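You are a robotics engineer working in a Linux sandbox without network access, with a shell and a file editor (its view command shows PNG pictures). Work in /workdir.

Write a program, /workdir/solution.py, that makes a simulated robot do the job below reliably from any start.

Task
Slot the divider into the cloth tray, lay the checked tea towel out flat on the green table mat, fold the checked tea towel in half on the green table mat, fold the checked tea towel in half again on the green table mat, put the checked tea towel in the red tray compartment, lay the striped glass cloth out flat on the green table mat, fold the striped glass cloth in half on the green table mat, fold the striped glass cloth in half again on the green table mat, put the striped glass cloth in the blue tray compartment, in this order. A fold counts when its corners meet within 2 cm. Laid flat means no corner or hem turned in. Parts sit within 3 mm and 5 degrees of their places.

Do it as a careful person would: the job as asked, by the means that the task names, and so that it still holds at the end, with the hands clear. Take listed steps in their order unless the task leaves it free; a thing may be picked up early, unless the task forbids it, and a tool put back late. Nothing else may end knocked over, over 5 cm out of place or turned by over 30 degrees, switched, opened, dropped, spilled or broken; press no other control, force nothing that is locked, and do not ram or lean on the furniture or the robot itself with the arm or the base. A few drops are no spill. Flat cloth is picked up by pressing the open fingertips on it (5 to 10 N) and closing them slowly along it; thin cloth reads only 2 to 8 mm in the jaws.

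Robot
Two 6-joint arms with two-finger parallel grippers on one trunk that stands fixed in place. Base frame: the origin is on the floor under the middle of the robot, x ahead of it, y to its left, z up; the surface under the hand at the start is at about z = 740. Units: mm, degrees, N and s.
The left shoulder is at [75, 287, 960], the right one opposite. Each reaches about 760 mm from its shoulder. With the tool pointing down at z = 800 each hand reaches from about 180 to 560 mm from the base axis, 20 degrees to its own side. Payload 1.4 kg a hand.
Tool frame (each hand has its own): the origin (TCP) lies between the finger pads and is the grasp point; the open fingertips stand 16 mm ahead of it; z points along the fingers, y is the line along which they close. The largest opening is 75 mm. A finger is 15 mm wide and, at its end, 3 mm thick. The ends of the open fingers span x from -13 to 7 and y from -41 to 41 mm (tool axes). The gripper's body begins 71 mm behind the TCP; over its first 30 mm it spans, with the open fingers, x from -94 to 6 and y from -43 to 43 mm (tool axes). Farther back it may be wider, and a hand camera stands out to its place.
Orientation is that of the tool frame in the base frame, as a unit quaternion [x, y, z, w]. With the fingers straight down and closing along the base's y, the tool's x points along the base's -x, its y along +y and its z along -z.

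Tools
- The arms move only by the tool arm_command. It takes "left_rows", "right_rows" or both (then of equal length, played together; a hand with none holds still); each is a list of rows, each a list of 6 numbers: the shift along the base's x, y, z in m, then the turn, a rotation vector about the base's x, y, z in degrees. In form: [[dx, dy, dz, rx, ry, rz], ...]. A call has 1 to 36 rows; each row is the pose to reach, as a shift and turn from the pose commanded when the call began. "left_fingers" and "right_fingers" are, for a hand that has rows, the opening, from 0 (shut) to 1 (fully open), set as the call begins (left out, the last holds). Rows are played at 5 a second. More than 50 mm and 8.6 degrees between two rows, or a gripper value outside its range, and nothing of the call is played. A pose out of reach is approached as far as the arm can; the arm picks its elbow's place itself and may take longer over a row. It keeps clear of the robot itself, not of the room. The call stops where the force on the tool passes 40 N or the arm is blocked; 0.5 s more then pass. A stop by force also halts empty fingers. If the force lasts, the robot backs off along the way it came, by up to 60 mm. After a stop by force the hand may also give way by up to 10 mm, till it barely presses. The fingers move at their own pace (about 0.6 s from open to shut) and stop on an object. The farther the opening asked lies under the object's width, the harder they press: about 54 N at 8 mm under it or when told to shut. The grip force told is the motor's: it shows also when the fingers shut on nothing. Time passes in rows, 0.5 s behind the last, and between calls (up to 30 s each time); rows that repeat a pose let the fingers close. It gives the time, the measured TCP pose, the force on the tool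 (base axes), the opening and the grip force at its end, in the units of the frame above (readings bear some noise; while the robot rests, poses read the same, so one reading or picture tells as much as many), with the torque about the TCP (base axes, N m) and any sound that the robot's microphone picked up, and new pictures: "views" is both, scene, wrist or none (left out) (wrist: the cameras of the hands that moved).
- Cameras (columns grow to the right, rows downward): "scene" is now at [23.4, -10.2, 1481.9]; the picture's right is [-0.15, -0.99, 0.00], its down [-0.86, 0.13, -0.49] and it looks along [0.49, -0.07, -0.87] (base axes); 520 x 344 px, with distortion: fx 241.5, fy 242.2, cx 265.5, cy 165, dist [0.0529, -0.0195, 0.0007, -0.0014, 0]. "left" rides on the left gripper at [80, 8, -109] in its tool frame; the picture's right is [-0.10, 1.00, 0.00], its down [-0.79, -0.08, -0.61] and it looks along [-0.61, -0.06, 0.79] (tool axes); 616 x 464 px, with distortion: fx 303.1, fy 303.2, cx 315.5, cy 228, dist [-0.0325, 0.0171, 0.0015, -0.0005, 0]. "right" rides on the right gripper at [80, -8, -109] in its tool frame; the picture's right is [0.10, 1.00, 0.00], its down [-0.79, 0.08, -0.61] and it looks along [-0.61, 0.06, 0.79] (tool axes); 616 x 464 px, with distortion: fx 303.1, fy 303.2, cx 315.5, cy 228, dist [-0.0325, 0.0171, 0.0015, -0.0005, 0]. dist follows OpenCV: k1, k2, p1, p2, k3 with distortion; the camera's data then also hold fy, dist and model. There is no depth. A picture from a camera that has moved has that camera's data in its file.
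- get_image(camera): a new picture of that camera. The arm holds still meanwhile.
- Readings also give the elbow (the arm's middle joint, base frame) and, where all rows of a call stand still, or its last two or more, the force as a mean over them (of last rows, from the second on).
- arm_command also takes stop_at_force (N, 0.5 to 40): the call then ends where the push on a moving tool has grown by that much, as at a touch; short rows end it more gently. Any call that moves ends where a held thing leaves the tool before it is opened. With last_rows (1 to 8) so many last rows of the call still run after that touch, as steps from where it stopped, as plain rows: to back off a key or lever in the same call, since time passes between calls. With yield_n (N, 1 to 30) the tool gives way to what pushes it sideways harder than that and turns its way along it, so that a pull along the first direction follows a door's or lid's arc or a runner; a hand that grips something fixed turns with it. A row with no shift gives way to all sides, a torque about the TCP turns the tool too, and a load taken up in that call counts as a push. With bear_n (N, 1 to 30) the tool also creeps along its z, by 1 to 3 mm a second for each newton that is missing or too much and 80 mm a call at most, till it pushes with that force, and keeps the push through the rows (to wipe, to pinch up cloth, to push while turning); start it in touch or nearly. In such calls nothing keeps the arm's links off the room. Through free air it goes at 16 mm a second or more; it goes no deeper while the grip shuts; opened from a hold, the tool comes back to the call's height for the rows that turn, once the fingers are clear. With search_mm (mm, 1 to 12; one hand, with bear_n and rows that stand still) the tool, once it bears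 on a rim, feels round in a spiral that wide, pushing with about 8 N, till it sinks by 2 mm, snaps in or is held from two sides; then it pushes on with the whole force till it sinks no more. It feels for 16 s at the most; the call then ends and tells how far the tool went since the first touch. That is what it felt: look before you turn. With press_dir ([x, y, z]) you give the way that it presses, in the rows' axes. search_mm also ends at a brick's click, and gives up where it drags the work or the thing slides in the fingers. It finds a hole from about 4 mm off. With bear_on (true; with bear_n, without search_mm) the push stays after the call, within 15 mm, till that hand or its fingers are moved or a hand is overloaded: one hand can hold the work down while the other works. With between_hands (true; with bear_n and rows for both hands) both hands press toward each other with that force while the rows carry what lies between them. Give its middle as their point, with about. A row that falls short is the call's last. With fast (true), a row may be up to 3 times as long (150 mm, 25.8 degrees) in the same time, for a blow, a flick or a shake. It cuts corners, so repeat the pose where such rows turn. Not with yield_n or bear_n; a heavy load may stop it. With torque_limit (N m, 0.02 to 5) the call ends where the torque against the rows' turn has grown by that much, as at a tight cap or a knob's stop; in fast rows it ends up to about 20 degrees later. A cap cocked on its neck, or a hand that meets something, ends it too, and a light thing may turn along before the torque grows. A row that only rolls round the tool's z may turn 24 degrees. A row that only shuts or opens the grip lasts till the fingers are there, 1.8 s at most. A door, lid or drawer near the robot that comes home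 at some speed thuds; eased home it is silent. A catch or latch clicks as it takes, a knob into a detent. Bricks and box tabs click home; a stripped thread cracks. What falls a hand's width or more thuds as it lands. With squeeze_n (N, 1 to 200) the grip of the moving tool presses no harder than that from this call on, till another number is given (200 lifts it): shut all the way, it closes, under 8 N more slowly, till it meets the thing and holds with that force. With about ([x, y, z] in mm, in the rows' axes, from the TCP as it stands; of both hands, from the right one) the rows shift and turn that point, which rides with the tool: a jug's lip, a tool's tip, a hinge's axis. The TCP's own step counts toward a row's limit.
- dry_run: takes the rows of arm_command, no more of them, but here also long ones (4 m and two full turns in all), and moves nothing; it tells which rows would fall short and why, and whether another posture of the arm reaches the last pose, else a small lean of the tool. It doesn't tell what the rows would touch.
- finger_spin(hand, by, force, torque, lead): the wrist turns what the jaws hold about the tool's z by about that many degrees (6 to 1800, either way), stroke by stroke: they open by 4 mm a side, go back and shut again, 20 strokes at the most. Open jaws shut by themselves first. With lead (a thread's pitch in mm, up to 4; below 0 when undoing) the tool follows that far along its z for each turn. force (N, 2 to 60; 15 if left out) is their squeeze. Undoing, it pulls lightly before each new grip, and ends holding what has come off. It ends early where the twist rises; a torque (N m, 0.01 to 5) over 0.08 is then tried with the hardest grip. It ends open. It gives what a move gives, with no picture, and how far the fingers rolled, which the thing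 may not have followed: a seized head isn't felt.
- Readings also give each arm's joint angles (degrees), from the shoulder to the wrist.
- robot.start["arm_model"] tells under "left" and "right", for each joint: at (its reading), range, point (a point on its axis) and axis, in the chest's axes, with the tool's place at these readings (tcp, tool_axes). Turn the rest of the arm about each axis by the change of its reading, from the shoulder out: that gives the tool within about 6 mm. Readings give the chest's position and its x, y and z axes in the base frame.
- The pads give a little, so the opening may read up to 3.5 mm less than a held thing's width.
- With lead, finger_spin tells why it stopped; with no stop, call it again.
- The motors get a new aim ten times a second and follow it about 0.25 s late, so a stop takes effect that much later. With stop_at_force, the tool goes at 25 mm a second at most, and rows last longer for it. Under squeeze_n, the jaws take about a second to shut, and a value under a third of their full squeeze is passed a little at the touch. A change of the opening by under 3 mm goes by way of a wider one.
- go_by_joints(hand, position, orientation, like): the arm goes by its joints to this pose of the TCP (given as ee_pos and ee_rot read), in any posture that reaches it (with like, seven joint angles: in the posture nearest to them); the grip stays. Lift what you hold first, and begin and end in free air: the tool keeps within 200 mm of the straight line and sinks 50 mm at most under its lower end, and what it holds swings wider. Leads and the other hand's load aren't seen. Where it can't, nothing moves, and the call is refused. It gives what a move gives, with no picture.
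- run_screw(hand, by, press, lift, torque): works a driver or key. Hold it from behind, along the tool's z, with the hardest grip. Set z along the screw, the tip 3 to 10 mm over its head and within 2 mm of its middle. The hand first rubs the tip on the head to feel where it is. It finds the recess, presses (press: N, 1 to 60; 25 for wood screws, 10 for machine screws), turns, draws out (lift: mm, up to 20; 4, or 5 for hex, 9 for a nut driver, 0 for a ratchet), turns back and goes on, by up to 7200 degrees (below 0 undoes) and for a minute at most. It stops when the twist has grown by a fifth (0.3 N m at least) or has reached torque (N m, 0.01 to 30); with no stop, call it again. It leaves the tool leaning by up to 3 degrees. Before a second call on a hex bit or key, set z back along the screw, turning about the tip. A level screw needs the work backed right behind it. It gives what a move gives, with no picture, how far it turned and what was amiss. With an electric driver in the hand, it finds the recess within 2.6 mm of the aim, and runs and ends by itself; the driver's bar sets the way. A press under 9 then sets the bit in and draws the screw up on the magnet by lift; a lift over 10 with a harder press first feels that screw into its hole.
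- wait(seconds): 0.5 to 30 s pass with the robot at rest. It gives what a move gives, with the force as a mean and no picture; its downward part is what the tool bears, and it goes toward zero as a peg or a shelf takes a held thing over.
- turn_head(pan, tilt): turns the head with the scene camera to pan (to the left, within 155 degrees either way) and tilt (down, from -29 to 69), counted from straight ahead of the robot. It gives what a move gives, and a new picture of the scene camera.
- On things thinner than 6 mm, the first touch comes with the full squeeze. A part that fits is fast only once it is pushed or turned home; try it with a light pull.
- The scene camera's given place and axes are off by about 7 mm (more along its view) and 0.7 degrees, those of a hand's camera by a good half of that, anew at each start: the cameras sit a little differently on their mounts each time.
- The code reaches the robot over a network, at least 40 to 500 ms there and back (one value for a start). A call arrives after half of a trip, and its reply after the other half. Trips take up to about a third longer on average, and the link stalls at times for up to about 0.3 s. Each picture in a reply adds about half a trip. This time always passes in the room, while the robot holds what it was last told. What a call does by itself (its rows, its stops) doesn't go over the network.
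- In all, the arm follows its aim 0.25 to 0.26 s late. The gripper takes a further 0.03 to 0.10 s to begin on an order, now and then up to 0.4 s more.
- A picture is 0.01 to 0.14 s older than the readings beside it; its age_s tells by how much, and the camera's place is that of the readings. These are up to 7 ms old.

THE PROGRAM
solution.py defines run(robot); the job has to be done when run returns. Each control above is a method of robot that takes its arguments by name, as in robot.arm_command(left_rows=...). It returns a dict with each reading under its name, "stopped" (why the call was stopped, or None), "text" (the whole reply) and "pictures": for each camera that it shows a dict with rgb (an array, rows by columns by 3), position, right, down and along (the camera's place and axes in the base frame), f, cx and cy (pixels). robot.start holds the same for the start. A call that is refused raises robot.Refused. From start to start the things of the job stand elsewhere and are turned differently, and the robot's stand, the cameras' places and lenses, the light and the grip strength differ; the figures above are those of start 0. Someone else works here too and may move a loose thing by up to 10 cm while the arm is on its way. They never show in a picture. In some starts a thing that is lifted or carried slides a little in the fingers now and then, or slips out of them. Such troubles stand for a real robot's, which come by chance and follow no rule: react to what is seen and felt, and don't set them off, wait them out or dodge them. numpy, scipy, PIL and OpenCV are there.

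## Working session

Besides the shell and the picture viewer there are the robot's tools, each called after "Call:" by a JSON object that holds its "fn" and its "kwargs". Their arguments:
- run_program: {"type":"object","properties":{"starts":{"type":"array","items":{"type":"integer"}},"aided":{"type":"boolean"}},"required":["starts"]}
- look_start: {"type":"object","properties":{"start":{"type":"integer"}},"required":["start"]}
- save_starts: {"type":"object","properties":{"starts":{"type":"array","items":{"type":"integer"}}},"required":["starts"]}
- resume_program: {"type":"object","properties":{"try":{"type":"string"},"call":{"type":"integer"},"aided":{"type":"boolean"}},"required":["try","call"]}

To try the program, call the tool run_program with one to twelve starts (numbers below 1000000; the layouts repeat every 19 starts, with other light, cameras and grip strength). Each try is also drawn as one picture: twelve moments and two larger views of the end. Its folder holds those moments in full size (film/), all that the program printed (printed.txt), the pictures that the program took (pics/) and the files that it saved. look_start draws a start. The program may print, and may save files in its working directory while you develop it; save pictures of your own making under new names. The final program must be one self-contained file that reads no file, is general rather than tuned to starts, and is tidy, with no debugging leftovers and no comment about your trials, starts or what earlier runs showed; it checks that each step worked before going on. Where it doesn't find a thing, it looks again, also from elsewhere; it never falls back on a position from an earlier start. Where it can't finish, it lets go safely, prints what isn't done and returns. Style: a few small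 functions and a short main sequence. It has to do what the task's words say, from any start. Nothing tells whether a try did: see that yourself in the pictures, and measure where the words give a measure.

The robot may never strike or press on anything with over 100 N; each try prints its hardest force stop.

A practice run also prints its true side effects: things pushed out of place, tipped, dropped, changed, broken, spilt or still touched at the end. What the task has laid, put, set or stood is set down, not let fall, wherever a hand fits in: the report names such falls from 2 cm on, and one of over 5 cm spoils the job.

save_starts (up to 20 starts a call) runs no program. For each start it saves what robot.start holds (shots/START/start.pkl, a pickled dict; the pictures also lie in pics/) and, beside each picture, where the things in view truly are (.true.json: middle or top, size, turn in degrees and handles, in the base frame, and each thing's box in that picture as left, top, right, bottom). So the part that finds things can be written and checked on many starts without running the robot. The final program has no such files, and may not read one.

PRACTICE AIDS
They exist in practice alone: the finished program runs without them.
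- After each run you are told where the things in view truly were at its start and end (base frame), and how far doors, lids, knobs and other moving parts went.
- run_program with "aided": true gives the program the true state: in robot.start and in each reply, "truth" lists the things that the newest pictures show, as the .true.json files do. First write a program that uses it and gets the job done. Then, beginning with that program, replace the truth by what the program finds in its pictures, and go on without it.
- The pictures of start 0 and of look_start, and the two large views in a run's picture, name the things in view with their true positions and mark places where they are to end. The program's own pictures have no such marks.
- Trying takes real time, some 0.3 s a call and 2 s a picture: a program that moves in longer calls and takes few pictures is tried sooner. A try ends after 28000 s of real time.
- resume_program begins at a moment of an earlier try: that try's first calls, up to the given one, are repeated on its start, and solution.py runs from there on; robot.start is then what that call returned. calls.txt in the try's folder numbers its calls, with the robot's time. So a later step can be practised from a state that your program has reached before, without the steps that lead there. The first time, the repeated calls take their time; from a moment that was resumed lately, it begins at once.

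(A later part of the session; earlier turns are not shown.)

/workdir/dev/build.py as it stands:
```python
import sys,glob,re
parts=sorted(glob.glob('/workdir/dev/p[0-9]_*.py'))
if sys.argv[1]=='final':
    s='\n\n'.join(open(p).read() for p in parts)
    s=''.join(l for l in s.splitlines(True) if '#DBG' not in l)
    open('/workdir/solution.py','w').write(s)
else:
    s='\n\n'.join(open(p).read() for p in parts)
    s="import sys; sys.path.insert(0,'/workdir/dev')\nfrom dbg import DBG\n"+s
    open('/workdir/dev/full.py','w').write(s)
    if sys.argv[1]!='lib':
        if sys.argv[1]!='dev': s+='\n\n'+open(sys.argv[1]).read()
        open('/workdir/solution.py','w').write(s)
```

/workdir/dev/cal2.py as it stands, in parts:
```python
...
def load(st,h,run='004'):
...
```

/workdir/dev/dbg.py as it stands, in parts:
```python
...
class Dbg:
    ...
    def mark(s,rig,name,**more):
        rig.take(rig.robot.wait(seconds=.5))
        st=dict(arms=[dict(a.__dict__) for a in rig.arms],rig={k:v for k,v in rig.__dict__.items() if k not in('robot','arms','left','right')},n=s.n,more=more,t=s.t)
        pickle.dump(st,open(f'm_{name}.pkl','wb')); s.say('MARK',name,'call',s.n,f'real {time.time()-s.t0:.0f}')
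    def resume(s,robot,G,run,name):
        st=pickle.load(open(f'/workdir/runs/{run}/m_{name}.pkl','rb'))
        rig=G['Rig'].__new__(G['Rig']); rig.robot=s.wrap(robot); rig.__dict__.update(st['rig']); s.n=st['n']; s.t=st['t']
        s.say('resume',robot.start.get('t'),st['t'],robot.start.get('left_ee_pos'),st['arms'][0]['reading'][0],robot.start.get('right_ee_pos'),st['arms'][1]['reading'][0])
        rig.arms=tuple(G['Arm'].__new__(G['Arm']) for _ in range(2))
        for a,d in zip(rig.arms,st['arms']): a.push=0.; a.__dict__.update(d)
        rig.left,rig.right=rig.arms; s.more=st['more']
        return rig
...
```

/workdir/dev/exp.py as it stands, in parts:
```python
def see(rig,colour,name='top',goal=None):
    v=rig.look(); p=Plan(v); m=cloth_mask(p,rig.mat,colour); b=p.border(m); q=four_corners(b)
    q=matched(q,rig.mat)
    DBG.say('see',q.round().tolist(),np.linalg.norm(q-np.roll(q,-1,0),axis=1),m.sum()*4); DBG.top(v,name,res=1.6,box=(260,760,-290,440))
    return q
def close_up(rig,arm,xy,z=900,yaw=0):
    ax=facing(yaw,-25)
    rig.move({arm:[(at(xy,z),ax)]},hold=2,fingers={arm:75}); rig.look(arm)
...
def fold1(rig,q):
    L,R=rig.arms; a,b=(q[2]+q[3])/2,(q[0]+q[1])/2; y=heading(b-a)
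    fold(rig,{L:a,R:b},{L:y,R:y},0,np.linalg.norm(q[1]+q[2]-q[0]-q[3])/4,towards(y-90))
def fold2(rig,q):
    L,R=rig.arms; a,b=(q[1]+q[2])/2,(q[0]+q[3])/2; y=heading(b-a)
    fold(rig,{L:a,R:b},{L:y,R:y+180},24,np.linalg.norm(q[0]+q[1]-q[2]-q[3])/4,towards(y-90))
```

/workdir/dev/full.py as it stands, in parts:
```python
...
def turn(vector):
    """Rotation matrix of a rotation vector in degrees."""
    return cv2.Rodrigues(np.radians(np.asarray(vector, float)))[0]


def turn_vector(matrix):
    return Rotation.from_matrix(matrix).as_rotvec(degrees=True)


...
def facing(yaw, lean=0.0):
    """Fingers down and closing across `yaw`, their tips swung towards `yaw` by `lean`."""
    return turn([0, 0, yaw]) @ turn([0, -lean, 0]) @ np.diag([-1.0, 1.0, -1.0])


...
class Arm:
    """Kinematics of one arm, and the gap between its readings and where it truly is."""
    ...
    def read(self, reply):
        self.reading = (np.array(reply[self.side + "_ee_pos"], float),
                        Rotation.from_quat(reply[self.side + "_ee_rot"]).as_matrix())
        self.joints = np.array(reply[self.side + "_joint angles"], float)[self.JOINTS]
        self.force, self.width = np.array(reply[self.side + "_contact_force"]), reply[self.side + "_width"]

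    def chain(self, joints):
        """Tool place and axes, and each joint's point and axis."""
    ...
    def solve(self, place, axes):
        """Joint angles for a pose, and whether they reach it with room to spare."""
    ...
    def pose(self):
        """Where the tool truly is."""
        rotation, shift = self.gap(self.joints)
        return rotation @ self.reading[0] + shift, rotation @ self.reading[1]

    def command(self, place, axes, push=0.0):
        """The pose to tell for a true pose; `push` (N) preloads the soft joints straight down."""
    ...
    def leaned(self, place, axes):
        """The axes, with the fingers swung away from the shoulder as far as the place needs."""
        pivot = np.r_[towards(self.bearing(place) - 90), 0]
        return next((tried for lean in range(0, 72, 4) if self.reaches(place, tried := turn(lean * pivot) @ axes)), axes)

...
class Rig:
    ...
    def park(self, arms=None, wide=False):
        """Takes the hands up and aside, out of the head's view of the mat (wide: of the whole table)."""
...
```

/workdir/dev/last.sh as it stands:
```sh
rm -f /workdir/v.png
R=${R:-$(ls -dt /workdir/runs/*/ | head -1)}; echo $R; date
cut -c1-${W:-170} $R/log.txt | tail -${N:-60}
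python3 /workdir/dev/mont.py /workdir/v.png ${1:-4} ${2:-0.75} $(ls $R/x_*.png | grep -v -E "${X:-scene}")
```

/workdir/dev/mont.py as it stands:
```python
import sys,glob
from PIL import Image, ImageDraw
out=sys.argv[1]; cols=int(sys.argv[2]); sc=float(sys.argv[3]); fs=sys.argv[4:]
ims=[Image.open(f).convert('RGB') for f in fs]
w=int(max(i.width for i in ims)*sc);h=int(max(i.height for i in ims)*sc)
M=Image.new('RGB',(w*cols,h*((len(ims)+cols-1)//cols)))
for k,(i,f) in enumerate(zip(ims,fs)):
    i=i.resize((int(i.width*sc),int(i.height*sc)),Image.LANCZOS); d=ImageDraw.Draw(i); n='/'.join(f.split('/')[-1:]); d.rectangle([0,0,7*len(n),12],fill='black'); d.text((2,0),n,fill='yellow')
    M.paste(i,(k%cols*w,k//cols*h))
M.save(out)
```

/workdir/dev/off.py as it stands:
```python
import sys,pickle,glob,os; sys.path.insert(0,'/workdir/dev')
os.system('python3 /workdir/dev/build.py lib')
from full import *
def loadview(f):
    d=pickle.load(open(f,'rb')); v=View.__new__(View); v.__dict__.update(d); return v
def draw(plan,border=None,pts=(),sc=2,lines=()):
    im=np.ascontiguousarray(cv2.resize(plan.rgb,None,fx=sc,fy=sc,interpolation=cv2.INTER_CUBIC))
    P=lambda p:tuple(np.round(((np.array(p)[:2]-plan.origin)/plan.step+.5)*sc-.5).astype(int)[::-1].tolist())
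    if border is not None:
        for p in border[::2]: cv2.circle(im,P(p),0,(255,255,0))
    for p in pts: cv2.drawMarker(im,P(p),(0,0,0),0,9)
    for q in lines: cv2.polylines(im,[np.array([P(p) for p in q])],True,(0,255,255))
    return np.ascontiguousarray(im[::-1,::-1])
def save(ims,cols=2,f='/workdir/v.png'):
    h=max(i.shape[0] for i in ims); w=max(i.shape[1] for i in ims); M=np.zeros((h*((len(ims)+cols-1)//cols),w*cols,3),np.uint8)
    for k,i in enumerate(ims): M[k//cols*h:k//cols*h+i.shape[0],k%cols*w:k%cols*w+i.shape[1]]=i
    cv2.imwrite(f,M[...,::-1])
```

View /workdir/v.png

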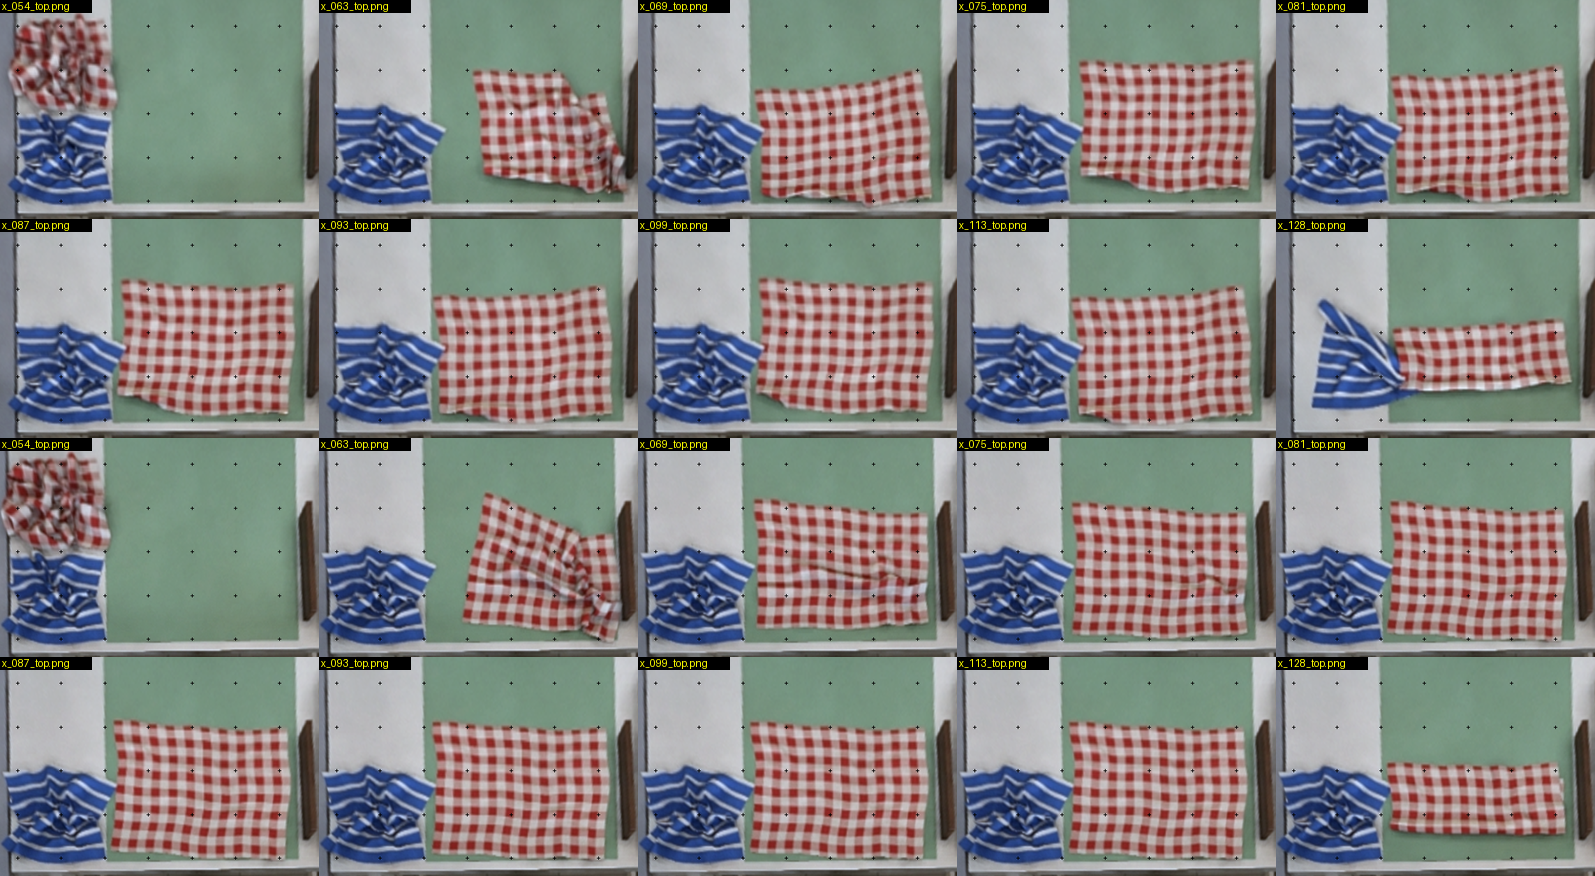

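```bash
cd /workdir; grep -A22 "MARK flat" runs/018_start1/log.txt | cut -c1-420; grep -A8 "MARK flat" runs/018_start2/log.txt | cut -c1-420;  grep -A22 "MARK half" runs/018_start2/log.txt | cut -c1-320
```

```text
[105 206s] MARK flat call 105 real 259
[106 211s]   . touch |l [350.1  44.1 851.8] e[0. 0. 0.] F[ 0.9 -0.3 -0.8] w49.6 |r [549.2 -86.6 849.7] e[0. 0. 0.] F[ 2.5  1.3 -0.2] w49.8 stopped in row 14 (left hand): the arm was blocked (arm near the other arm); the commanded pose is now the measured one
[106 211s]     ! ['left hand out of reach, approached as far as the arm can: row 14 (row 14: the arm would meet the other arm; short by 10.0 mm and 0.0 degrees)', 'right hand out of reach, approached as far as the arm can: row 14 (row 14: the arm would meet the other arm; short by 11.0 mm and 1.0 degrees)', 'stops so far: 1', 'stopped in row 14 (left hand): the arm was blocked (arm near the other arm); the commanded 
[107 213s]   . touch |l [353.4  19.3 807.6] e[0. 0. 0.] F[-2.5  1.6  0.8] w49.6 |r [555.  -73.2 811. ] e[0. 0. 0.] F[-3.5 -1.6 -0.5] w49.8 
[107 213s]     ! ['right hand out of reach, approached as far as the arm can: row 5 (row 5: the arm would meet the other arm; short by 12.0 mm and 0.0 degrees)', 'stops so far: 1']
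[108 218s]   . pinch.grip |l [354.5  18.8 806.5] e[ 1.1 -0.4 -1. ] F[0.8 0.2 1. ] w0.0 |r [555.9 -72.5 809.8] e[ 1.   0.7 -1.2] F[-0.9 -0.9  0.2] w0.2 
[108 218s]     ! ['stops so far: 1']
[109 219s]   . pinch.grip |l [354.5  18.8 806.5] e[ 1.1 -0.4 -1. ] F[ 0.2 -1.   1.1] w0.0 |r [555.9 -72.5 809.8] e[ 1.   0.7 -1.2] F[-1.9 -1.  -0.2] w0.2 
[109 219s]     ! ['stops so far: 1']
[110 221s]   . let_go.grip |l [354.5  18.7 806.5] e[ 1.1 -0.5 -1. ] F[ 0.2 -0.5 -0.4] w50.1 |r [556.  -72.7 809.3] e[ 1.   0.5 -1.7] F[ 1.3  0.6 -0.1] w49.7 
[110 221s]     ! ['stops so far: 1']
[111 222s]   . let_go |l [353.2  20.1 853.6] e[-0.1  0.9 -4. ] F[-1.7  1.8 -0.8] w50.1 |r [554.7 -73.4 855.8] e[-0.3 -0.2 -5.2] F[-2.1 -0.4 -1.3] w49.7 
[111 222s]     ! ['stops so far: 1']
[112 226s]   . run.park |l [323.9 354.5 962.4] e[-0.1 -1.7  2.4] F[-0.4 -0.3 -0.6] w50.1 |r [ 325.2 -354.6  958.5] e[ 1.2  1.5 -1.5] F[ 3.7 -1.   0.9] w49.7 
[112 226s]     ! ['stops so far: 1']
[113 226s] see [[615.0, -215.0], [585.0, 180.0], [310.0, 158.0], [313.0, -238.0]] [396.4 275.5 396.  302.6] 115840
[114 228s] MARK half call 114 real 285
[115 231s]   . close_up |l [419.  208.9 881. ] e[-1.  -1.1  1. ] F[-2.  -0.1 -0.1] w75.0 
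[115 231s]     ! ['stops so far: 1']
[117 235s]   . run.park |l [326.5 357.6 957.3] e[ 2.5  1.4 -2.7] F[-0.3  0.2 -0.6] w75.0 |r [ 325.2 -354.6  958.4] e[ 1.2  1.6 -1.6] F[ 1.1 -0.4  0.3] w49.7 
[117 235s]     ! ['stops so far: 1']
[118 240s]   . touch |l [447.2 156.5 780.9] e[-0.7  1.   0.3] F[-1.9  0.5  2.4] w50.2 |r [ 466.  -211.7  779.8] e[ 2.4  1.4 -0.8] F[-4.5 -1.7  2.4] w49.7 
[118 240s]     ! ['stops so far: 1']
[105 180s] MARK flat call 105 real 221
[106 184s]   . touch |l [326.5  25.6 847.7] e[0. 0. 0.] F[-1.   0.5 -1. ] w50.2 |r [560.1 -45.9 844.5] e[0. 0. 0.] F[-5.1 -3.1 -0.3] w50.6 
[106 184s]     ! ['left hand out of reach, approached as far as the arm can: row 14 (row 14: the arm would meet the other arm; short by 17.0 mm and 1.0 degrees)', 'right hand out of reach, approached as far as the arm can: row 14 (row 14: the arm would meet the other arm; short by 10.0 mm and 1.0 degrees)']
[107 185s]   . touch |l [327.7  21.7 837.5] e[0. 0. 0.] F[ 0.1 -0.2  1.1] w50.2 |r [560.1 -46.  844.5] e[0. 0. 0.] F[-3.7 -2.5 -0.1] w50.6 
[107 185s]     ! ['right hand out of reach, approached as far as the arm can: row 1 (row 1: the arm would meet the other arm; short by 14.0 mm and 1.0 degrees)']
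[108 190s]   . pinch.grip |l [326.7  21.5 836. ] e[-1.  -0.2 -1.5] F[-1.3  0.8 -0.3] w0.0 |r [559.  -46.1 843.1] e[-1.1 -0.1 -1.4] F[ 0.9 -0.2  0.8] w0.2 
[109 191s]   . pinch.grip |l [326.7  21.5 836. ] e[-1.  -0.2 -1.5] F[-0.3  0.6 -0.2] w0.0 |r [559.  -46.1 843.1] e[-1.1 -0.1 -1.4] F[1.1 1.5 0.7] w0.2 
[110 192s]   . let_go.grip |l [326.8  21.4 836. ] e[-0.9 -0.3 -1.5] F[-1.1 -0.5 -0.3] w49.7 |r [559.  -46.1 842.3] e[-1.1 -0.2 -2.2] F[1.4 0.2 1.1] w49.7 
[111 194s]   . let_go |l [327.3  22.  882.6] e[-0.4  0.3 -5. ] F[-3.8  5.  -1.4] w49.7 |r [559.4 -46.6 891.7] e[-0.7 -0.6 -2.8] F[10.8  4.9  1.3] w49.7 
[114 199s] MARK half call 114 real 239
[115 202s]   . close_up |l [418.2 216.2 878.6] e[-1.8 -0.9 -1.4] F[-2.3  0.6 -0.4] w74.5 
[117 205s]   . run.park |l [325.2 355.4 957.3] e[ 1.2 -0.6 -2.7] F[4.6 1.1 1.4] w74.5 |r [ 322.4 -355.9  957. ] e[-1.6  0.4 -3. ] F[ 1.4 -0.3  1. ] w49.7 
[118 210s]   . touch |l [462.5 170.1 781.3] e[1.1 0.1 0.7] F[ 0.1 -0.1  0.8] w49.7 |r [ 453.3 -201.7  780. ] e[-0.3  0.  -0.6] F[0.1 0.3 0.8] w49.7 
[119 212s]   . touch |l [454.8 172.7 758.6] e[-6.7  2.6  3. ] F[-7.3  2.1 12.5] w49.8 |r [ 442.5 -205.2  755.7] e[-11.1  -3.5   0.1] F[-2.2 -0.6 11.4] w49.5 
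[120 216s]   . pinch.grip |l [453.8 171.  758.6] e[-7.6  1.   3. ] F[-0.7  0.4 12.2] w13.2 |r [ 445.5 -203.   755.7] e[-8.1 -1.3  0. ] F[-1.6 -0.5 10.5] w2.7 
[121 218s]   . pinch.grip |l [453.4 170.9 758.6] e[-8.   0.9  3. ] F[-2.1  1.9 11.6] w9.2 |r [ 445.4 -203.   755.7] e[-8.2 -1.2  0.1] F[ 0.8 -0.5 10.2] w2.1 
[122 222s]   . carry |l [527.8 171.4 914.9] e[-1.8 -2.2 -2.3] F[ 0.4  0.  -1.4] w9.1 |r [ 519.  -207.2  914.6] e[-2.6  1.  -2.5] F[-2.5 -0.5 -0.8] w2.1 
[124 227s]   . carry |l [367.  171.3 759.3] e[ 4.1 -0.9  1.7] F[1.9 1.2 3.1] w9.1 |r [ 361.4 -199.2  760.1] e[6.2 0.4 2.5] F[ 2.1 -1.4  3.3] w2.1 
[125 229s]   . let_go.grip |l [365.9 170.8 758.8] e[ 3.  -1.3  1.2] F[0.6 0.1 2.5] w50.0 |r [ 357.3 -198.   758.4] e[2.2 1.7 0.7] F[ 0.  -0.6  3.4] w49.5 
[126 230s]   . let_go |l [361.  172.2 804.4] e[-2.   0.1 -3.3] F[-5.4  2.   1. ] w50.0 |r [ 351.2 -199.2  802.7] e[-4.   0.5 -4.9] F[ 4.6 -1.  -2.3] w49.5 
[127 235s]   . run.park |l [323.  354.8 958.2] e[-1.  -1.3 -1.8] F[-2.  -0.6 -0.7] w50.0 |r [ 322.5 -354.9  956.6] e[-1.5  1.4 -3.4] F[0.8 0.7 1. ] w49.5 
[128 235s] see [[524.0, -201.0], [521.0, 187.0], [362.0, 176.0], [351.0, -223.0]] [388.2 159.8 399.  174.7] 66396
[129 236s] MARK quarter call 129 real 336
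[130 240s]   . close_up |l [489.6 217.2 860.9] e[-1.8 -0.2  0.9] F[-1.6  0.9 -0.1] w75.1 
```

View /workdir/runs/018_start1/film.png

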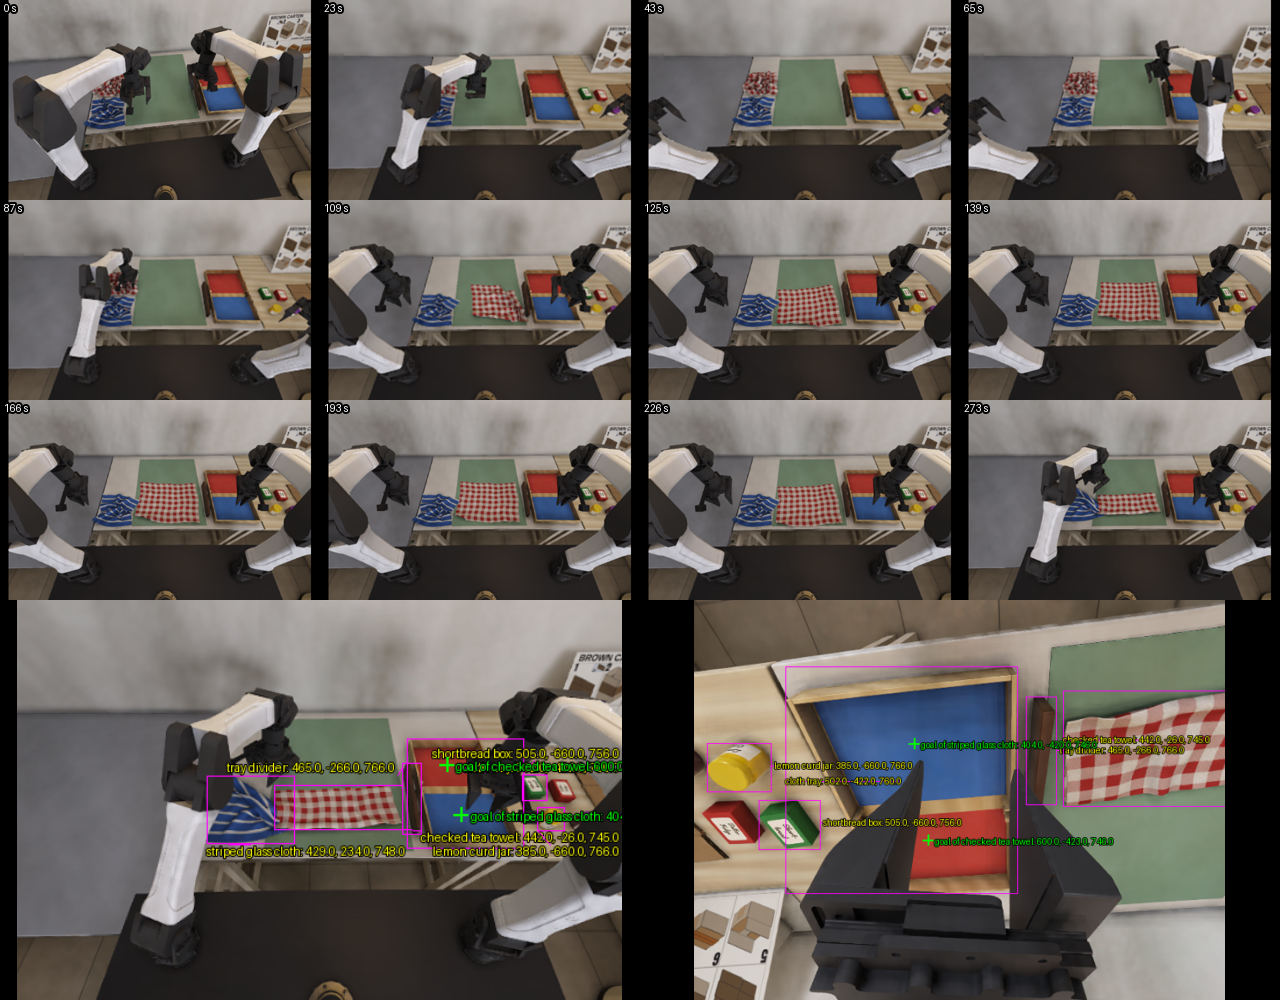

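```bash
cd /workdir; sed -i 's/fold(rig,{L:a,R:b},{L:y,R:y},0,/fold(rig,{L:a,R:b},{L:y,R:y},28,/' dev/exp.py
cat > dev/e7.py <<'E'
exec(open('/workdir/dev/exp.py').read())
def run(robot):
    rig=DBG.resume(robot,globals(),'018_start2','flat'); DBG.watch=''; L,R=rig.arms
    q=see(rig,'red')
    fold1(rig,q); rig.park(); q=see(rig,'red'); DBG.mark(rig,'half')
    close_up(rig,L,(420,q[1,1]+30),880,-45); rig.park()
    fold2(rig,q); rig.park(); q=see(rig,'red'); DBG.mark(rig,'quarter')
    close_up(rig,L,q[1]+[-30,30],860,-45)
E
python3 dev/build.py dev/e7.py
```

```text
(no output)
```

Call:
{"fn": "resume_program", "kwargs": {"try": "018_start2", "call": 105}}

```text
start 2: the program ran to its end; ended at 244 s after 27 calls; force stops 0; side effects: none; picture: runs/019_start2/film.png
truly, at the start (base frame, mm): cloth tray middle [505.0, -430.0, 760.0], turned -90.0 degrees; tray divider middle [456.0, -264.0, 766.0], turned 2.0 degrees; checked tea towel middle [607.0, 301.0, 754.0]; green table mat top [575.0, -30.0, 741.0], turned -90.0 degrees; red tray compartment top [603.0, -430.0, 746.0], turned -90.0 degrees; striped glass cloth middle [398.0, 305.0, 750.0]; blue tray compartment top [407.0, -430.0, 746.0], turned -90.0 degrees; lemon curd jar middle [385.0, -660.0, 766.0], turned -90.0 degrees; plum jam jar middle [375.0, -755.0, 766.0], turned -90.0 degrees; shortbread box middle [505.0, -660.0, 756.0], turned 3.0 degrees; fudge box middle [490.0, -750.0, 755.0], turned -4.0 degrees
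truly, at the end (base frame, mm): cloth tray middle [505.0, -430.0, 760.0], turned -90.0 degrees; tray divider middle [456.0, -264.0, 766.0], turned 2.0 degrees; checked tea towel middle [476.0, -89.0, 746.0]; green table mat top [575.0, -30.0, 741.0], turned -90.0 degrees; red tray compartment top [603.0, -430.0, 746.0], turned -90.0 degrees; striped glass cloth middle [399.0, 296.0, 749.0]; blue tray compartment top [407.0, -430.0, 746.0], turned -90.0 degrees; lemon curd jar middle [385.0, -660.0, 766.0], turned -90.0 degrees; shortbread box middle [505.0, -660.0, 756.0], turned 3.0 degrees; plum jam jar middle [375.0, -755.0, 766.0], turned -90.0 degrees
```

```bash
cd /workdir; X=zzz W=260 bash dev/last.sh 4 0.7 | grep -v "stops so far"
```

```text
/workdir/runs/019_start2/
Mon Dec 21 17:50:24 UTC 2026
[105 180s] resume 177.9 179.7 [331.3, 346.1, 960.1] [331.2 345.7 960.4] [317.3, -366.6, 964.1] [ 317.8 -366.5  964. ]
[106 180s] see [[624.0, -222.0], [629.0, 181.0], [325.0, 183.0], [313.0, -219.0]] [403.2 304.  402.3 310.8] 122592
[107 182s]   . touch |l [332.  -19.  782.8] e[ 0.2 -0.8  2.7] F[0.9 1.  1.9] w49.7 |r [600.3 -19.7 783.9] e[2.1 0.8 4.4] F[-4.8 -2.8  1.7] w50.1 
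[108 185s]   . touch |l [329.6 -15.9 760.1] e[-2.2  2.3  4.9] F[-2.6  2.9 11. ] w49.6 |r [588.3 -24.5 754. ] e[-9.9 -4.  -0.6] F[ 0.3 -0.2  9.1] w50.0 
[109 190s]   . pinch.grip |l [333.5 -20.2 760.1] e[ 1.6 -2.   5. ] F[-1.2  0.6  9.9] w3.8 |r [590.7 -21.7 753.7] e[-7.5 -1.2 -0.8] F[-2.6 -0.6  9.3] w3.6 
[110 190s]   . pinch.grip |l [333.9 -20.9 759.9] e[ 2.  -2.7  4.8] F[-3.3  4.  10.1] w2.1 |r [590.7 -21.6 753.8] e[-7.5 -1.1 -0.7] F[-0.4 -0.6  9.5] w2.5 
[111 195s]   . carry |l [334.1 -16.2 951.2] e[0. 0. 0.] F[-0.5  4.6 -3.6] w2.1 |r [597.3 -21.9 961.9] e[0. 0. 0.] F[-10.1  -6.   -3.1] w2.5 
[111 195s]     ! ['left hand out of reach, approached as far as the arm can: row 16 (row 16: the arm would meet the other arm; short by 14.0 mm and 0.0 degrees)', 'the left forearm leant on something, up to 12 N']
[113 202s]   . carry |l [ 335.1 -152.8  768.6] e[ 4.4 -3.7 11.5] F[0.4 3.3 1.8] w2.1 |r [ 598.3 -145.1  761. ] e[1.2 6.3 4.4] F[0.9 1.7 1. ] w2.5 
[113 202s]     ! ['the right forearm leant on something, up to 8 N']
[114 203s]   . let_go.grip |l [ 327.4 -151.9  761.9] e[-3.4 -2.8  4.7] F[ 3.3 -4.9 -0.1] w49.4 |r [ 601.  -147.9  761.2] e[3.9 3.4 4.7] F[-2.4 -0.1  0.8] w50.1 
[115 204s]   . let_go |l [ 324.8 -149.1  805.1] e[-5.9 -0.  -2. ] F[-1.4  1.5 -0.3] w49.7 |r [ 601.2 -148.9  806.5] e[ 4.1  2.4 -0.1] F[-3. -1. -1.] w50.1 
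[116 208s]   . run.park |l [316.2 354.1 961.2] e[-7.8 -1.9  1.2] F[-1.9 -1.1 -0.7] w49.7 |r [ 330.7 -354.5  964. ] e[6.7 1.7 4. ] F[1.  1.7 0.3] w50.1 
[117 208s] see [[619.0, -160.0], [641.0, 33.0], [334.0, 26.0], [344.0, -168.0]] [194.7 306.9 194.1 275.3] 58088
[118 210s] MARK half call 118 real 203
[119 213s]   . close_up |l [411.1  61.5 884. ] e[-8.9 -2.   4. ] F[-3.   1.9  0.2] w74.8 
[121 216s]   . run.park |l [316.9 354.6 959.7] e[-7.1 -1.4 -0.3] F[-0.2  0.6 -0.9] w74.8 |r [ 330.6 -354.5  964. ] e[6.6 1.7 4. ] F[ 0.8  0.5 -1.1] w50.1 
[122 220s]   . touch |l [482.   14.5 786.1] e[-5.  -1.7  5.5] F[ 7.7 -5.4 -0.5] w49.7 |r [ 489.1 -149.1  787.7] e[7.1 1.5 7.1] F[ 0.2 -0.4  3.4] w50.1 
[123 222s]   . touch |l [472.8  19.9 758.1] e[-14.1   3.7   2.5] F[-10.    4.8  10.1] w49.5 |r [ 474.6 -155.2  757.2] e[-7.4 -4.6  1.5] F[-0.1  0.4  9. ] w50.0 
[124 228s]   . pinch.grip |l [478.5  19.1 758. ] e[-8.5  2.9  2.4] F[-1.6  0.6  9.4] w0.1 |r [ 478.9 -154.   756.5] e[-3.1 -3.4  0.9] F[0.6 0.3 6.6] w3.9 
[125 228s]   . pinch.grip |l [478.5  19.1 758. ] e[-8.5  2.9  2.4] F[-1.3  0.4  8.9] w0.1 |r [ 478.9 -154.1  756.4] e[-3.1 -3.6  0.8] F[-1.4  0.3  7.9] w2.7 
[126 230s]   . let_go.grip |l [498.   18.1 759.6] e[0. 0. 0.] F[-1.3  2.4  7.4] w49.8 |r [ 481.9 -154.7  759.3] e[0. 0. 0.] F[ 5.5  0.8 -0.4] w49.5 
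[126 230s]     ! ["right hand out of reach, approached as far as the arm can: row 1 (row 1: the arm can't take that pose from this posture; short by 0.0 mm and 4.0 degrees)"]
[127 232s]   . let_go |l [463.3  33.2 769.9] e[-34.7  15.1 -39.8] F[ 3.3 -1.4 -1.8] w50.6 |r [ 460.2 -160.4  783.6] e[-21.6  -5.7 -25.7] F[-0.3  0.5 -2.1] w49.5 
[128 236s]   . run.park |l [287.4 366.7 924.8] e[-36.6  10.7 -35.2] F[ 0.9  0.  -1.3] w50.6 |r [ 305.6 -360.6  935.9] e[-18.4  -4.4 -24.1] F[ 0.1 -0.4 -0.1] w49.5 
[129 236s] see [[609.0, -170.0], [640.0, 18.0], [336.0, 27.0], [340.0, -166.0]] [191.  304.  193.2 269.3] 57252
[130 238s] MARK quarter call 130 real 236
[131 243s]   . close_up |l [576.9  59.1 828.2] e[-33.   11.1 -31.8] F[-2.1  1.1  0.1] w75.1 
```

View /workdir/v.png

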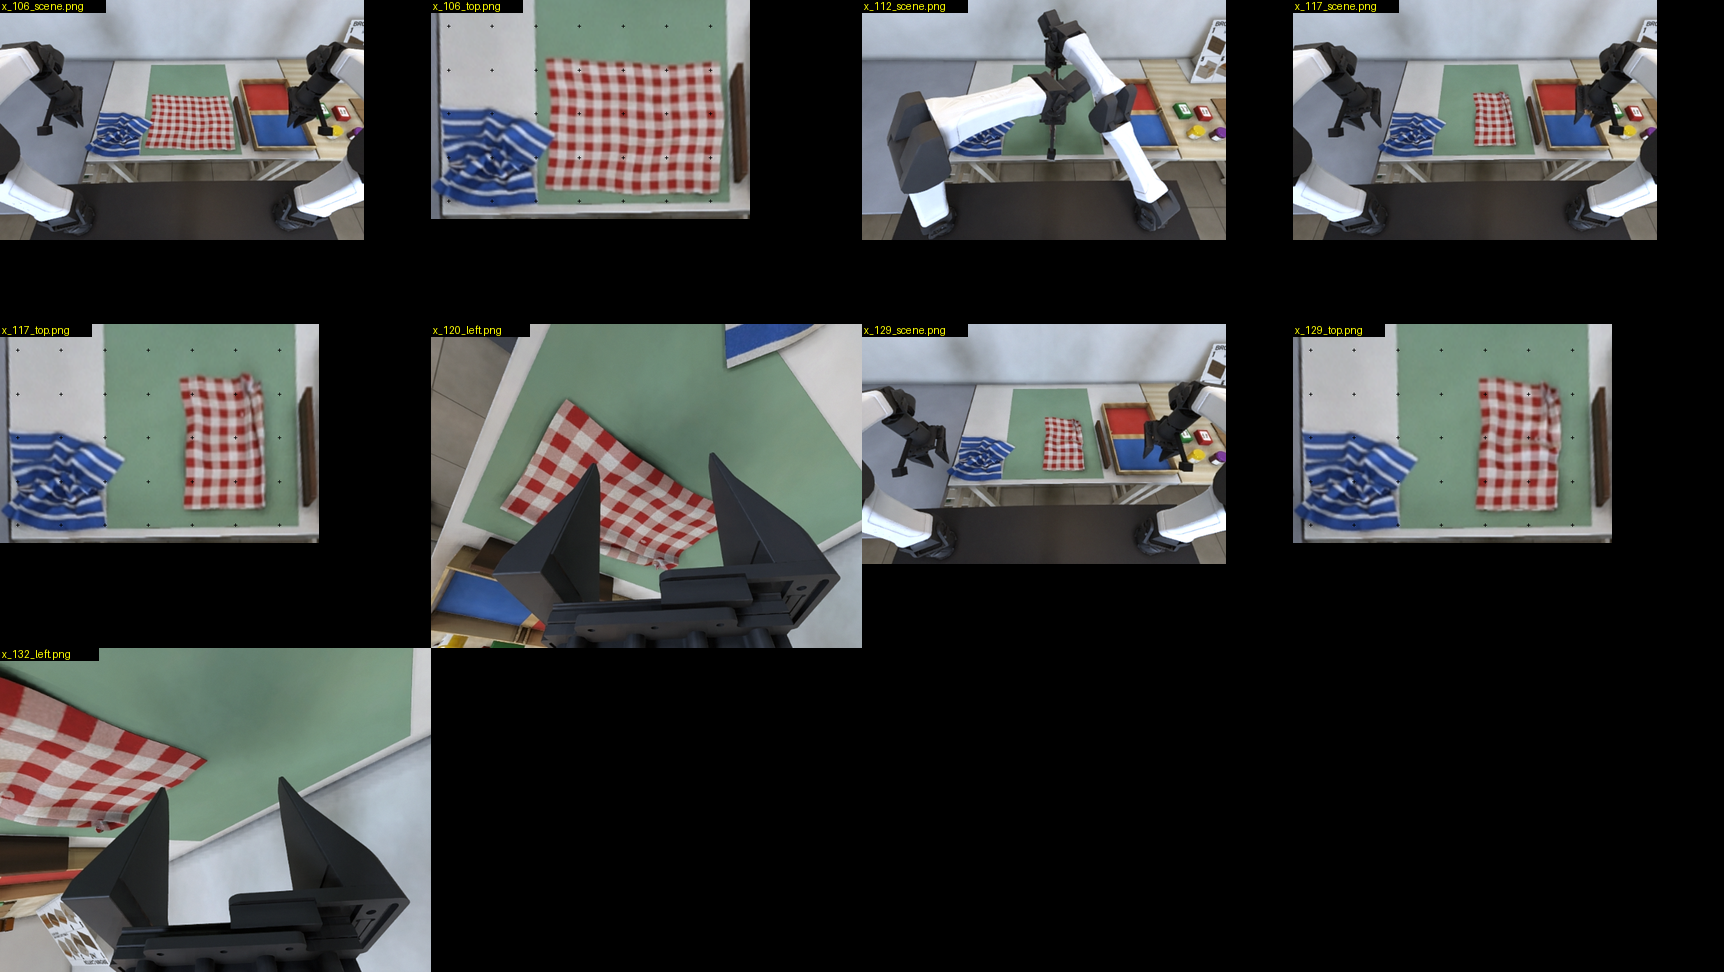

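```bash
cd /workdir; cat > dev/clr.py <<'E'
exec(open('/workdir/dev/off.py').read())
st=pickle.load(open('/workdir/shots/1/start.pkl','rb'))
L,R=Arm('left',st),Arm('right',st)
def body(a,pose):
    ax=a.leaned(pose[0],pose[1]); j,ok=a.solve(*a.command(pose[0],ax)); p,t,pts,_=a.chain(j)
    seg={'up':(pts[1],pts[2]),'fore':(pts[2],pts[3]),'w1':(pts[3],pts[4]),'w2':(pts[4],p-t[:,2]*80),'cam':(p+t@[0,0,-109],p+t@[80,0,-109]),'body':(p+t@[0,0,-100],p+t@[-60,0,-100])}
    return {k:np.linspace(*v,12) for k,v in seg.items()},j,ok,np.linalg.norm(turn_vector(ax@pose[1].T))
def clr(pl,pr,say=True):
    a,ja,oa,la=body(L,pl); b,jb,ob,lb=body(R,pr)
    d=sorted((np.linalg.norm(u[:,None]-v,axis=2).min().round(),k,l) for k,u in a.items() for l,v in b.items())
    if say: print([(int(x),k,l) for x,k,l in d[:3]],oa,ob,round(la),round(lb),ja.round(),jb.round())
    return d[0][0]
E
cat > /tmp/t.py <<'E'
exec(open('/workdir/dev/clr.py').read())
print(L.chain(L.zero)[2],L.tcp,L.limits)
P=lambda x,y,z,yaw,lean,roll=0:(np.array([x,y,z],float),turn([roll,0,0])@facing(yaw,lean))
print('guard stops'); clr(P(350,44,852,-5,0),P(549,-87,850,-5,20)); clr(P(353,19,807,0,0),P(555,-73,811,0,26)); clr(P(327,22,837,0,0),P(560,-46,844,0,24))
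print('contact'); clr(P(334,-16,951,0,28),P(597,-22,962,0,36)); clr(P(334,60,965,0,28),P(597,60,965,0,36))
print('pinch ok'); clr(P(332,-19,757,0,28),P(600,-19,757,0,36));clr(P(332,-19,830,0,28),P(600,-19,830,0,36)); clr(P(332,-150,757,0,28),P(600,-150,757,0,36))
print('fold2 ok'); clr(P(482,14,757,-90,24),P(489,-149,757,90,24))
print('rolled')
for y,z in((-30,860),(-30,965),(60,965),(-60,830),(-150,757)):
  for r in (0,20,30): print(y,z,r,end=' '); clr(P(332,y,z,0,28,-r),P(595,y,z,0,32,r))
E
python3 /tmp/t.py
```

```text
[[  59.9  300.   919. ]
 [  76.3  288.6  959.9]
 [ 158.4  231.9 1204.3]
 [ 365.9   88.6 1198.2]
 [ 397.6   66.7 1123.7]
 [ 364.8   89.4 1088.9]] [319.5  90.6 958.4] [[-148.  173.]
 [ -88.  118.]
 [   2.  175.]
 [ -88.   88.]
 [   2.  178.]
 [-118.  118.]]
guard stops
[(120, 'body', 'cam'), (126, 'w2', 'cam'), (131, 'w1', 'cam')] True True 0 0 [38. 38. 83. 59. 90. 33.] [ 24.  58.  46.  57. 100.  28.]
[(98, 'body', 'cam'), (106, 'w2', 'cam'), (114, 'w1', 'cam')] True True 0 0 [40. 45. 81. 53. 90. 40.] [ 26.  56.  61.  39. 101.  24.]
[(90, 'body', 'cam'), (104, 'w2', 'cam'), (109, 'w1', 'cam')] True True 0 0 [42. 37. 87. 55. 90. 42.] [ 28.  64.  37.  56. 101.  26.]
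contact
[(89, 'w1', 'fore'), (89, 'w2', 'fore'), (128, 'body', 'fore')] True True 0 8 [ 53.  22.  85.  55. 112.  50.] [ 30.  54.  36.  49. 108.  25.]
[(107, 'w1', 'fore'), (107, 'w2', 'fore'), (128, 'body', 'fore')] True True 0 20 [ 46.   8.  99.  51. 110.  42.] [ 37.  55.  39.  34. 112.  31.]
pinch ok
[(120, 'w1', 'fore'), (120, 'w2', 'fore'), (149, 'fore', 'fore')] True True 0 0 [ 54.  39. 107.  16. 112.  50.] [ 30.  71.  46.  30. 107.  25.]
[(99, 'w1', 'fore'), (99, 'w2', 'fore'), (131, 'w1', 'up')] True True 0 0 [ 54.  29. 102.  30. 112.  50.] [ 30.  67.  38.  42. 107.  25.]
[(119, 'w1', 'fore'), (120, 'fore', 'fore'), (133, 'w2', 'fore')] True True 0 0 [ 63.  61.  62.  42. 115.  60.] [ 17.  56.  77.  11. 100.  14.]
fold2 ok
[(133, 'body', 'body'), (166, 'w2', 'body'), (170, 'w1', 'body')] True True 0 0 [ 31.  58.  67.  40.  70. -56.] [ 16.  49.  85.  38.  67. -73.]
rolled
-30 860 0 [(95, 'w1', 'fore'), (95, 'w2', 'fore'), (131, 'w1', 'up')] True True 0 4 [ 55.  29.  96.  37. 113.  51.] [ 29.  60.  43.  42. 105.  25.]
-30 860 20 [(156, 'body', 'cam'), (180, 'w2', 'cam'), (181, 'w1', 'fore')] True True 0 0 [ 50.  18. 116.  12.  99.  52.] [24. 54. 57. 30. 87. 31.]
-30 860 30 [(165, 'body', 'cam'), (185, 'w2', 'cam'), (206, 'cam', 'cam')] True True 0 0 [ 47.  15. 125.  -1.  92.  53.] [21. 51. 67. 19. 78. 34.]
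-30 965 0 [(85, 'w1', 'fore'), (85, 'w2', 'fore'), (122, 'body', 'fore')] True True 0 12 [ 55.  24.  78.  60. 113.  51.] [ 29.  50.  42.  46. 105.  25.]
-30 965 20 [(156, 'body', 'cam'), (174, 'w1', 'fore'), (174, 'w2', 'fore')] True True 0 0 [ 50.  10. 101.  35.  99.  52.] [24. 58. 25. 58. 87. 31.]
-30 965 30 [(165, 'body', 'cam'), (185, 'w2', 'cam'), (205, 'cam', 'cam')] True True 0 0 [ 47.   5. 111.  23.  92.  53.] [21. 49. 47. 42. 78. 34.]
60 965 0 [(113, 'w1', 'fore'), (113, 'w2', 'fore'), (132, 'body', 'fore')] True True 0 20 [ 46.   8. 100.  51. 110.  42.] [ 37.  63.  22.  47. 109.  32.]
60 965 20 [(163, 'body', 'cam'), (179, 'w2', 'cam'), (200, 'w1', 'fore')] True True 0 12 [ 38.  -3. 115.  33.  93.  42.] [32. 54. 40. 35. 92. 37.]
60 965 30 [(166, 'body', 'cam'), (184, 'w2', 'cam'), (205, 'cam', 'cam')] True True 0 4 [ 34.  -7. 123.  24.  84.  44.] [30. 61. 27. 44. 84. 41.]
-60 830 0 [(99, 'w1', 'fore'), (99, 'w2', 'fore'), (123, 'w1', 'up')] True True 0 0 [ 57.  36.  91.  36. 113.  54.] [ 26.  62.  47.  41. 104.  23.]
-60 830 20 [(156, 'body', 'cam'), (178, 'w1', 'fore'), (178, 'w2', 'fore')] True True 0 0 [ 52.  26. 113.   8. 101.  54.] [21. 53. 67. 22. 85. 28.]
-60 830 30 [(165, 'body', 'cam'), (186, 'w2', 'cam'), (206, 'cam', 'cam')] True True 0 0 [ 50.  24. 122.  -6.  94.  56.] [18. 51. 74. 13. 76. 32.]
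-150 757 0 [(121, 'w1', 'fore'), (122, 'fore', 'fore'), (132, 'fore', 'up')] True True 0 0 [ 63.  61.  62.  42. 115.  60.] [17. 58. 72. 18. 99. 15.]
-150 757 20 [(158, 'body', 'cam'), (175, 'w1', 'fore'), (175, 'w2', 'fore')] True True 0 0 [ 59.  49.  92.   7. 104.  60.] [11. 55. 80.  7. 79. 20.]
-150 757 30 [(167, 'body', 'cam'), (187, 'w2', 'cam'), (207, 'cam', 'cam')] True True 0 0 [ 58.  46. 103.  -9.  99.  62.] [ 8. 56. 83.  1. 70. 24.]
```

```bash
cd /workdir; cat > /tmp/t.py <<'E'
exec(open('/workdir/dev/clr.py').read())
P=lambda x,y,z,yaw,lean,roll=0:(np.array([x,y,z],float),turn([roll,0,0])@facing(yaw,lean))
for yw,ll in((15,28),(20,28),(20,36),(25,32)):
 print(yw,ll)
 for y,z,r in((-30,757,0),(-30,830,0),(-30,965,0),(-30,965,12),(60,965,12),(-150,757,0)):
  print(y,z,r,end=' '); clr(P(345,y,z,-yw,ll,-r),P(595,y,z,yw,32,r))
E
python3 /tmp/t.py | cut -c1-110
```

```text
15 28
-30 757 0 [(126, 'w1', 'fore'), (126, 'w2', 'fore'), (143, 'body', 'cam')] True True 0 0 [ 52.  39. 106.  11. 
-30 830 0 [(109, 'w1', 'fore'), (109, 'w2', 'fore'), (143, 'body', 'cam')] True True 0 0 [ 52.  30. 102.  24. 
-30 965 0 [(97, 'w1', 'fore'), (97, 'w2', 'fore'), (120, 'body', 'fore')] True True 0 8 [ 52.  23.  81.  53. 1
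-30 965 12 [(152, 'w1', 'fore'), (152, 'w2', 'fore'), (159, 'body', 'cam')] True True 0 4 [49. 14. 94. 38. 98.
60 965 12 [(167, 'body', 'cam'), (176, 'body', 'fore'), (176, 'w1', 'fore')] True True 0 12 [ 38.   1. 110.  3
-150 757 0 [(127, 'w1', 'fore'), (129, 'w2', 'fore'), (136, 'fore', 'fore')] True True 0 0 [ 61.  59.  67.  32
20 28
-30 757 0 [(130, 'w1', 'fore'), (130, 'w2', 'fore'), (149, 'body', 'cam')] True True 0 0 [ 52.  39. 107.   9. 
-30 830 0 [(114, 'w1', 'fore'), (114, 'w2', 'fore'), (148, 'body', 'cam')] True True 0 0 [ 52.  30. 103.  22. 
-30 965 0 [(103, 'w1', 'fore'), (103, 'w2', 'fore'), (123, 'body', 'fore')] True True 0 8 [ 52.  22.  82.  51.
-30 965 12 [(158, 'w1', 'fore'), (158, 'w2', 'fore'), (164, 'body', 'fore')] True True 0 4 [49. 14. 96. 36. 96
60 965 12 [(175, 'body', 'cam'), (179, 'body', 'fore'), (182, 'w1', 'fore')] True True 0 12 [ 38.   0. 111.  3
-150 757 0 [(129, 'w1', 'fore'), (130, 'w2', 'fore'), (143, 'fore', 'fore')] True True 0 0 [ 60.  58.  69.  29
20 36
-30 757 0 [(150, 'w1', 'fore'), (150, 'w2', 'fore'), (163, 'body', 'cam')] True True 0 0 [ 54.  37. 115.  -4. 
-30 830 0 [(132, 'w1', 'fore'), (132, 'w2', 'fore'), (158, 'w1', 'up')] True True 0 0 [ 54.  26. 112.  10. 109
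-30 965 0 [(121, 'w1', 'fore'), (121, 'w2', 'fore'), (132, 'body', 'fore')] True True 0 8 [ 54.  16.  93.  39.
-30 965 12 [(174, 'body', 'fore'), (174, 'w1', 'fore'), (174, 'w2', 'fore')] True True 0 4 [ 51.   9. 105.  25
60 965 12 [(188, 'body', 'cam'), (191, 'body', 'fore'), (195, 'w2', 'cam')] True True 0 12 [ 39.  -5. 120.  23
-150 757 0 [(148, 'w1', 'fore'), (148, 'w2', 'fore'), (165, 'body', 'cam')] True True 0 0 [ 62.  54.  80.  16.
25 32
-30 757 0 [(144, 'w1', 'fore'), (144, 'w2', 'fore'), (162, 'body', 'cam')] True True 0 0 [ 52.  37. 112.   0. 
-30 830 0 [(128, 'w1', 'fore'), (128, 'w2', 'fore'), (161, 'w1', 'up')] True True 0 0 [ 52.  27. 108.  14. 104
-30 965 0 [(119, 'w1', 'fore'), (119, 'w2', 'fore'), (130, 'body', 'fore')] True True 0 8 [ 52.  18.  89.  43.
-30 965 12 [(172, 'body', 'fore'), (172, 'w1', 'fore'), (172, 'w2', 'fore')] True True 0 4 [ 49.  11. 102.  29
60 965 12 [(188, 'body', 'fore'), (190, 'body', 'cam'), (196, 'body', 'w1')] True True 0 12 [ 38.  -3. 116.  2
-150 757 0 [(140, 'w1', 'fore'), (140, 'w2', 'fore'), (162, 'fore', 'fore')] True True 0 0 [ 61.  55.  77.  20
```

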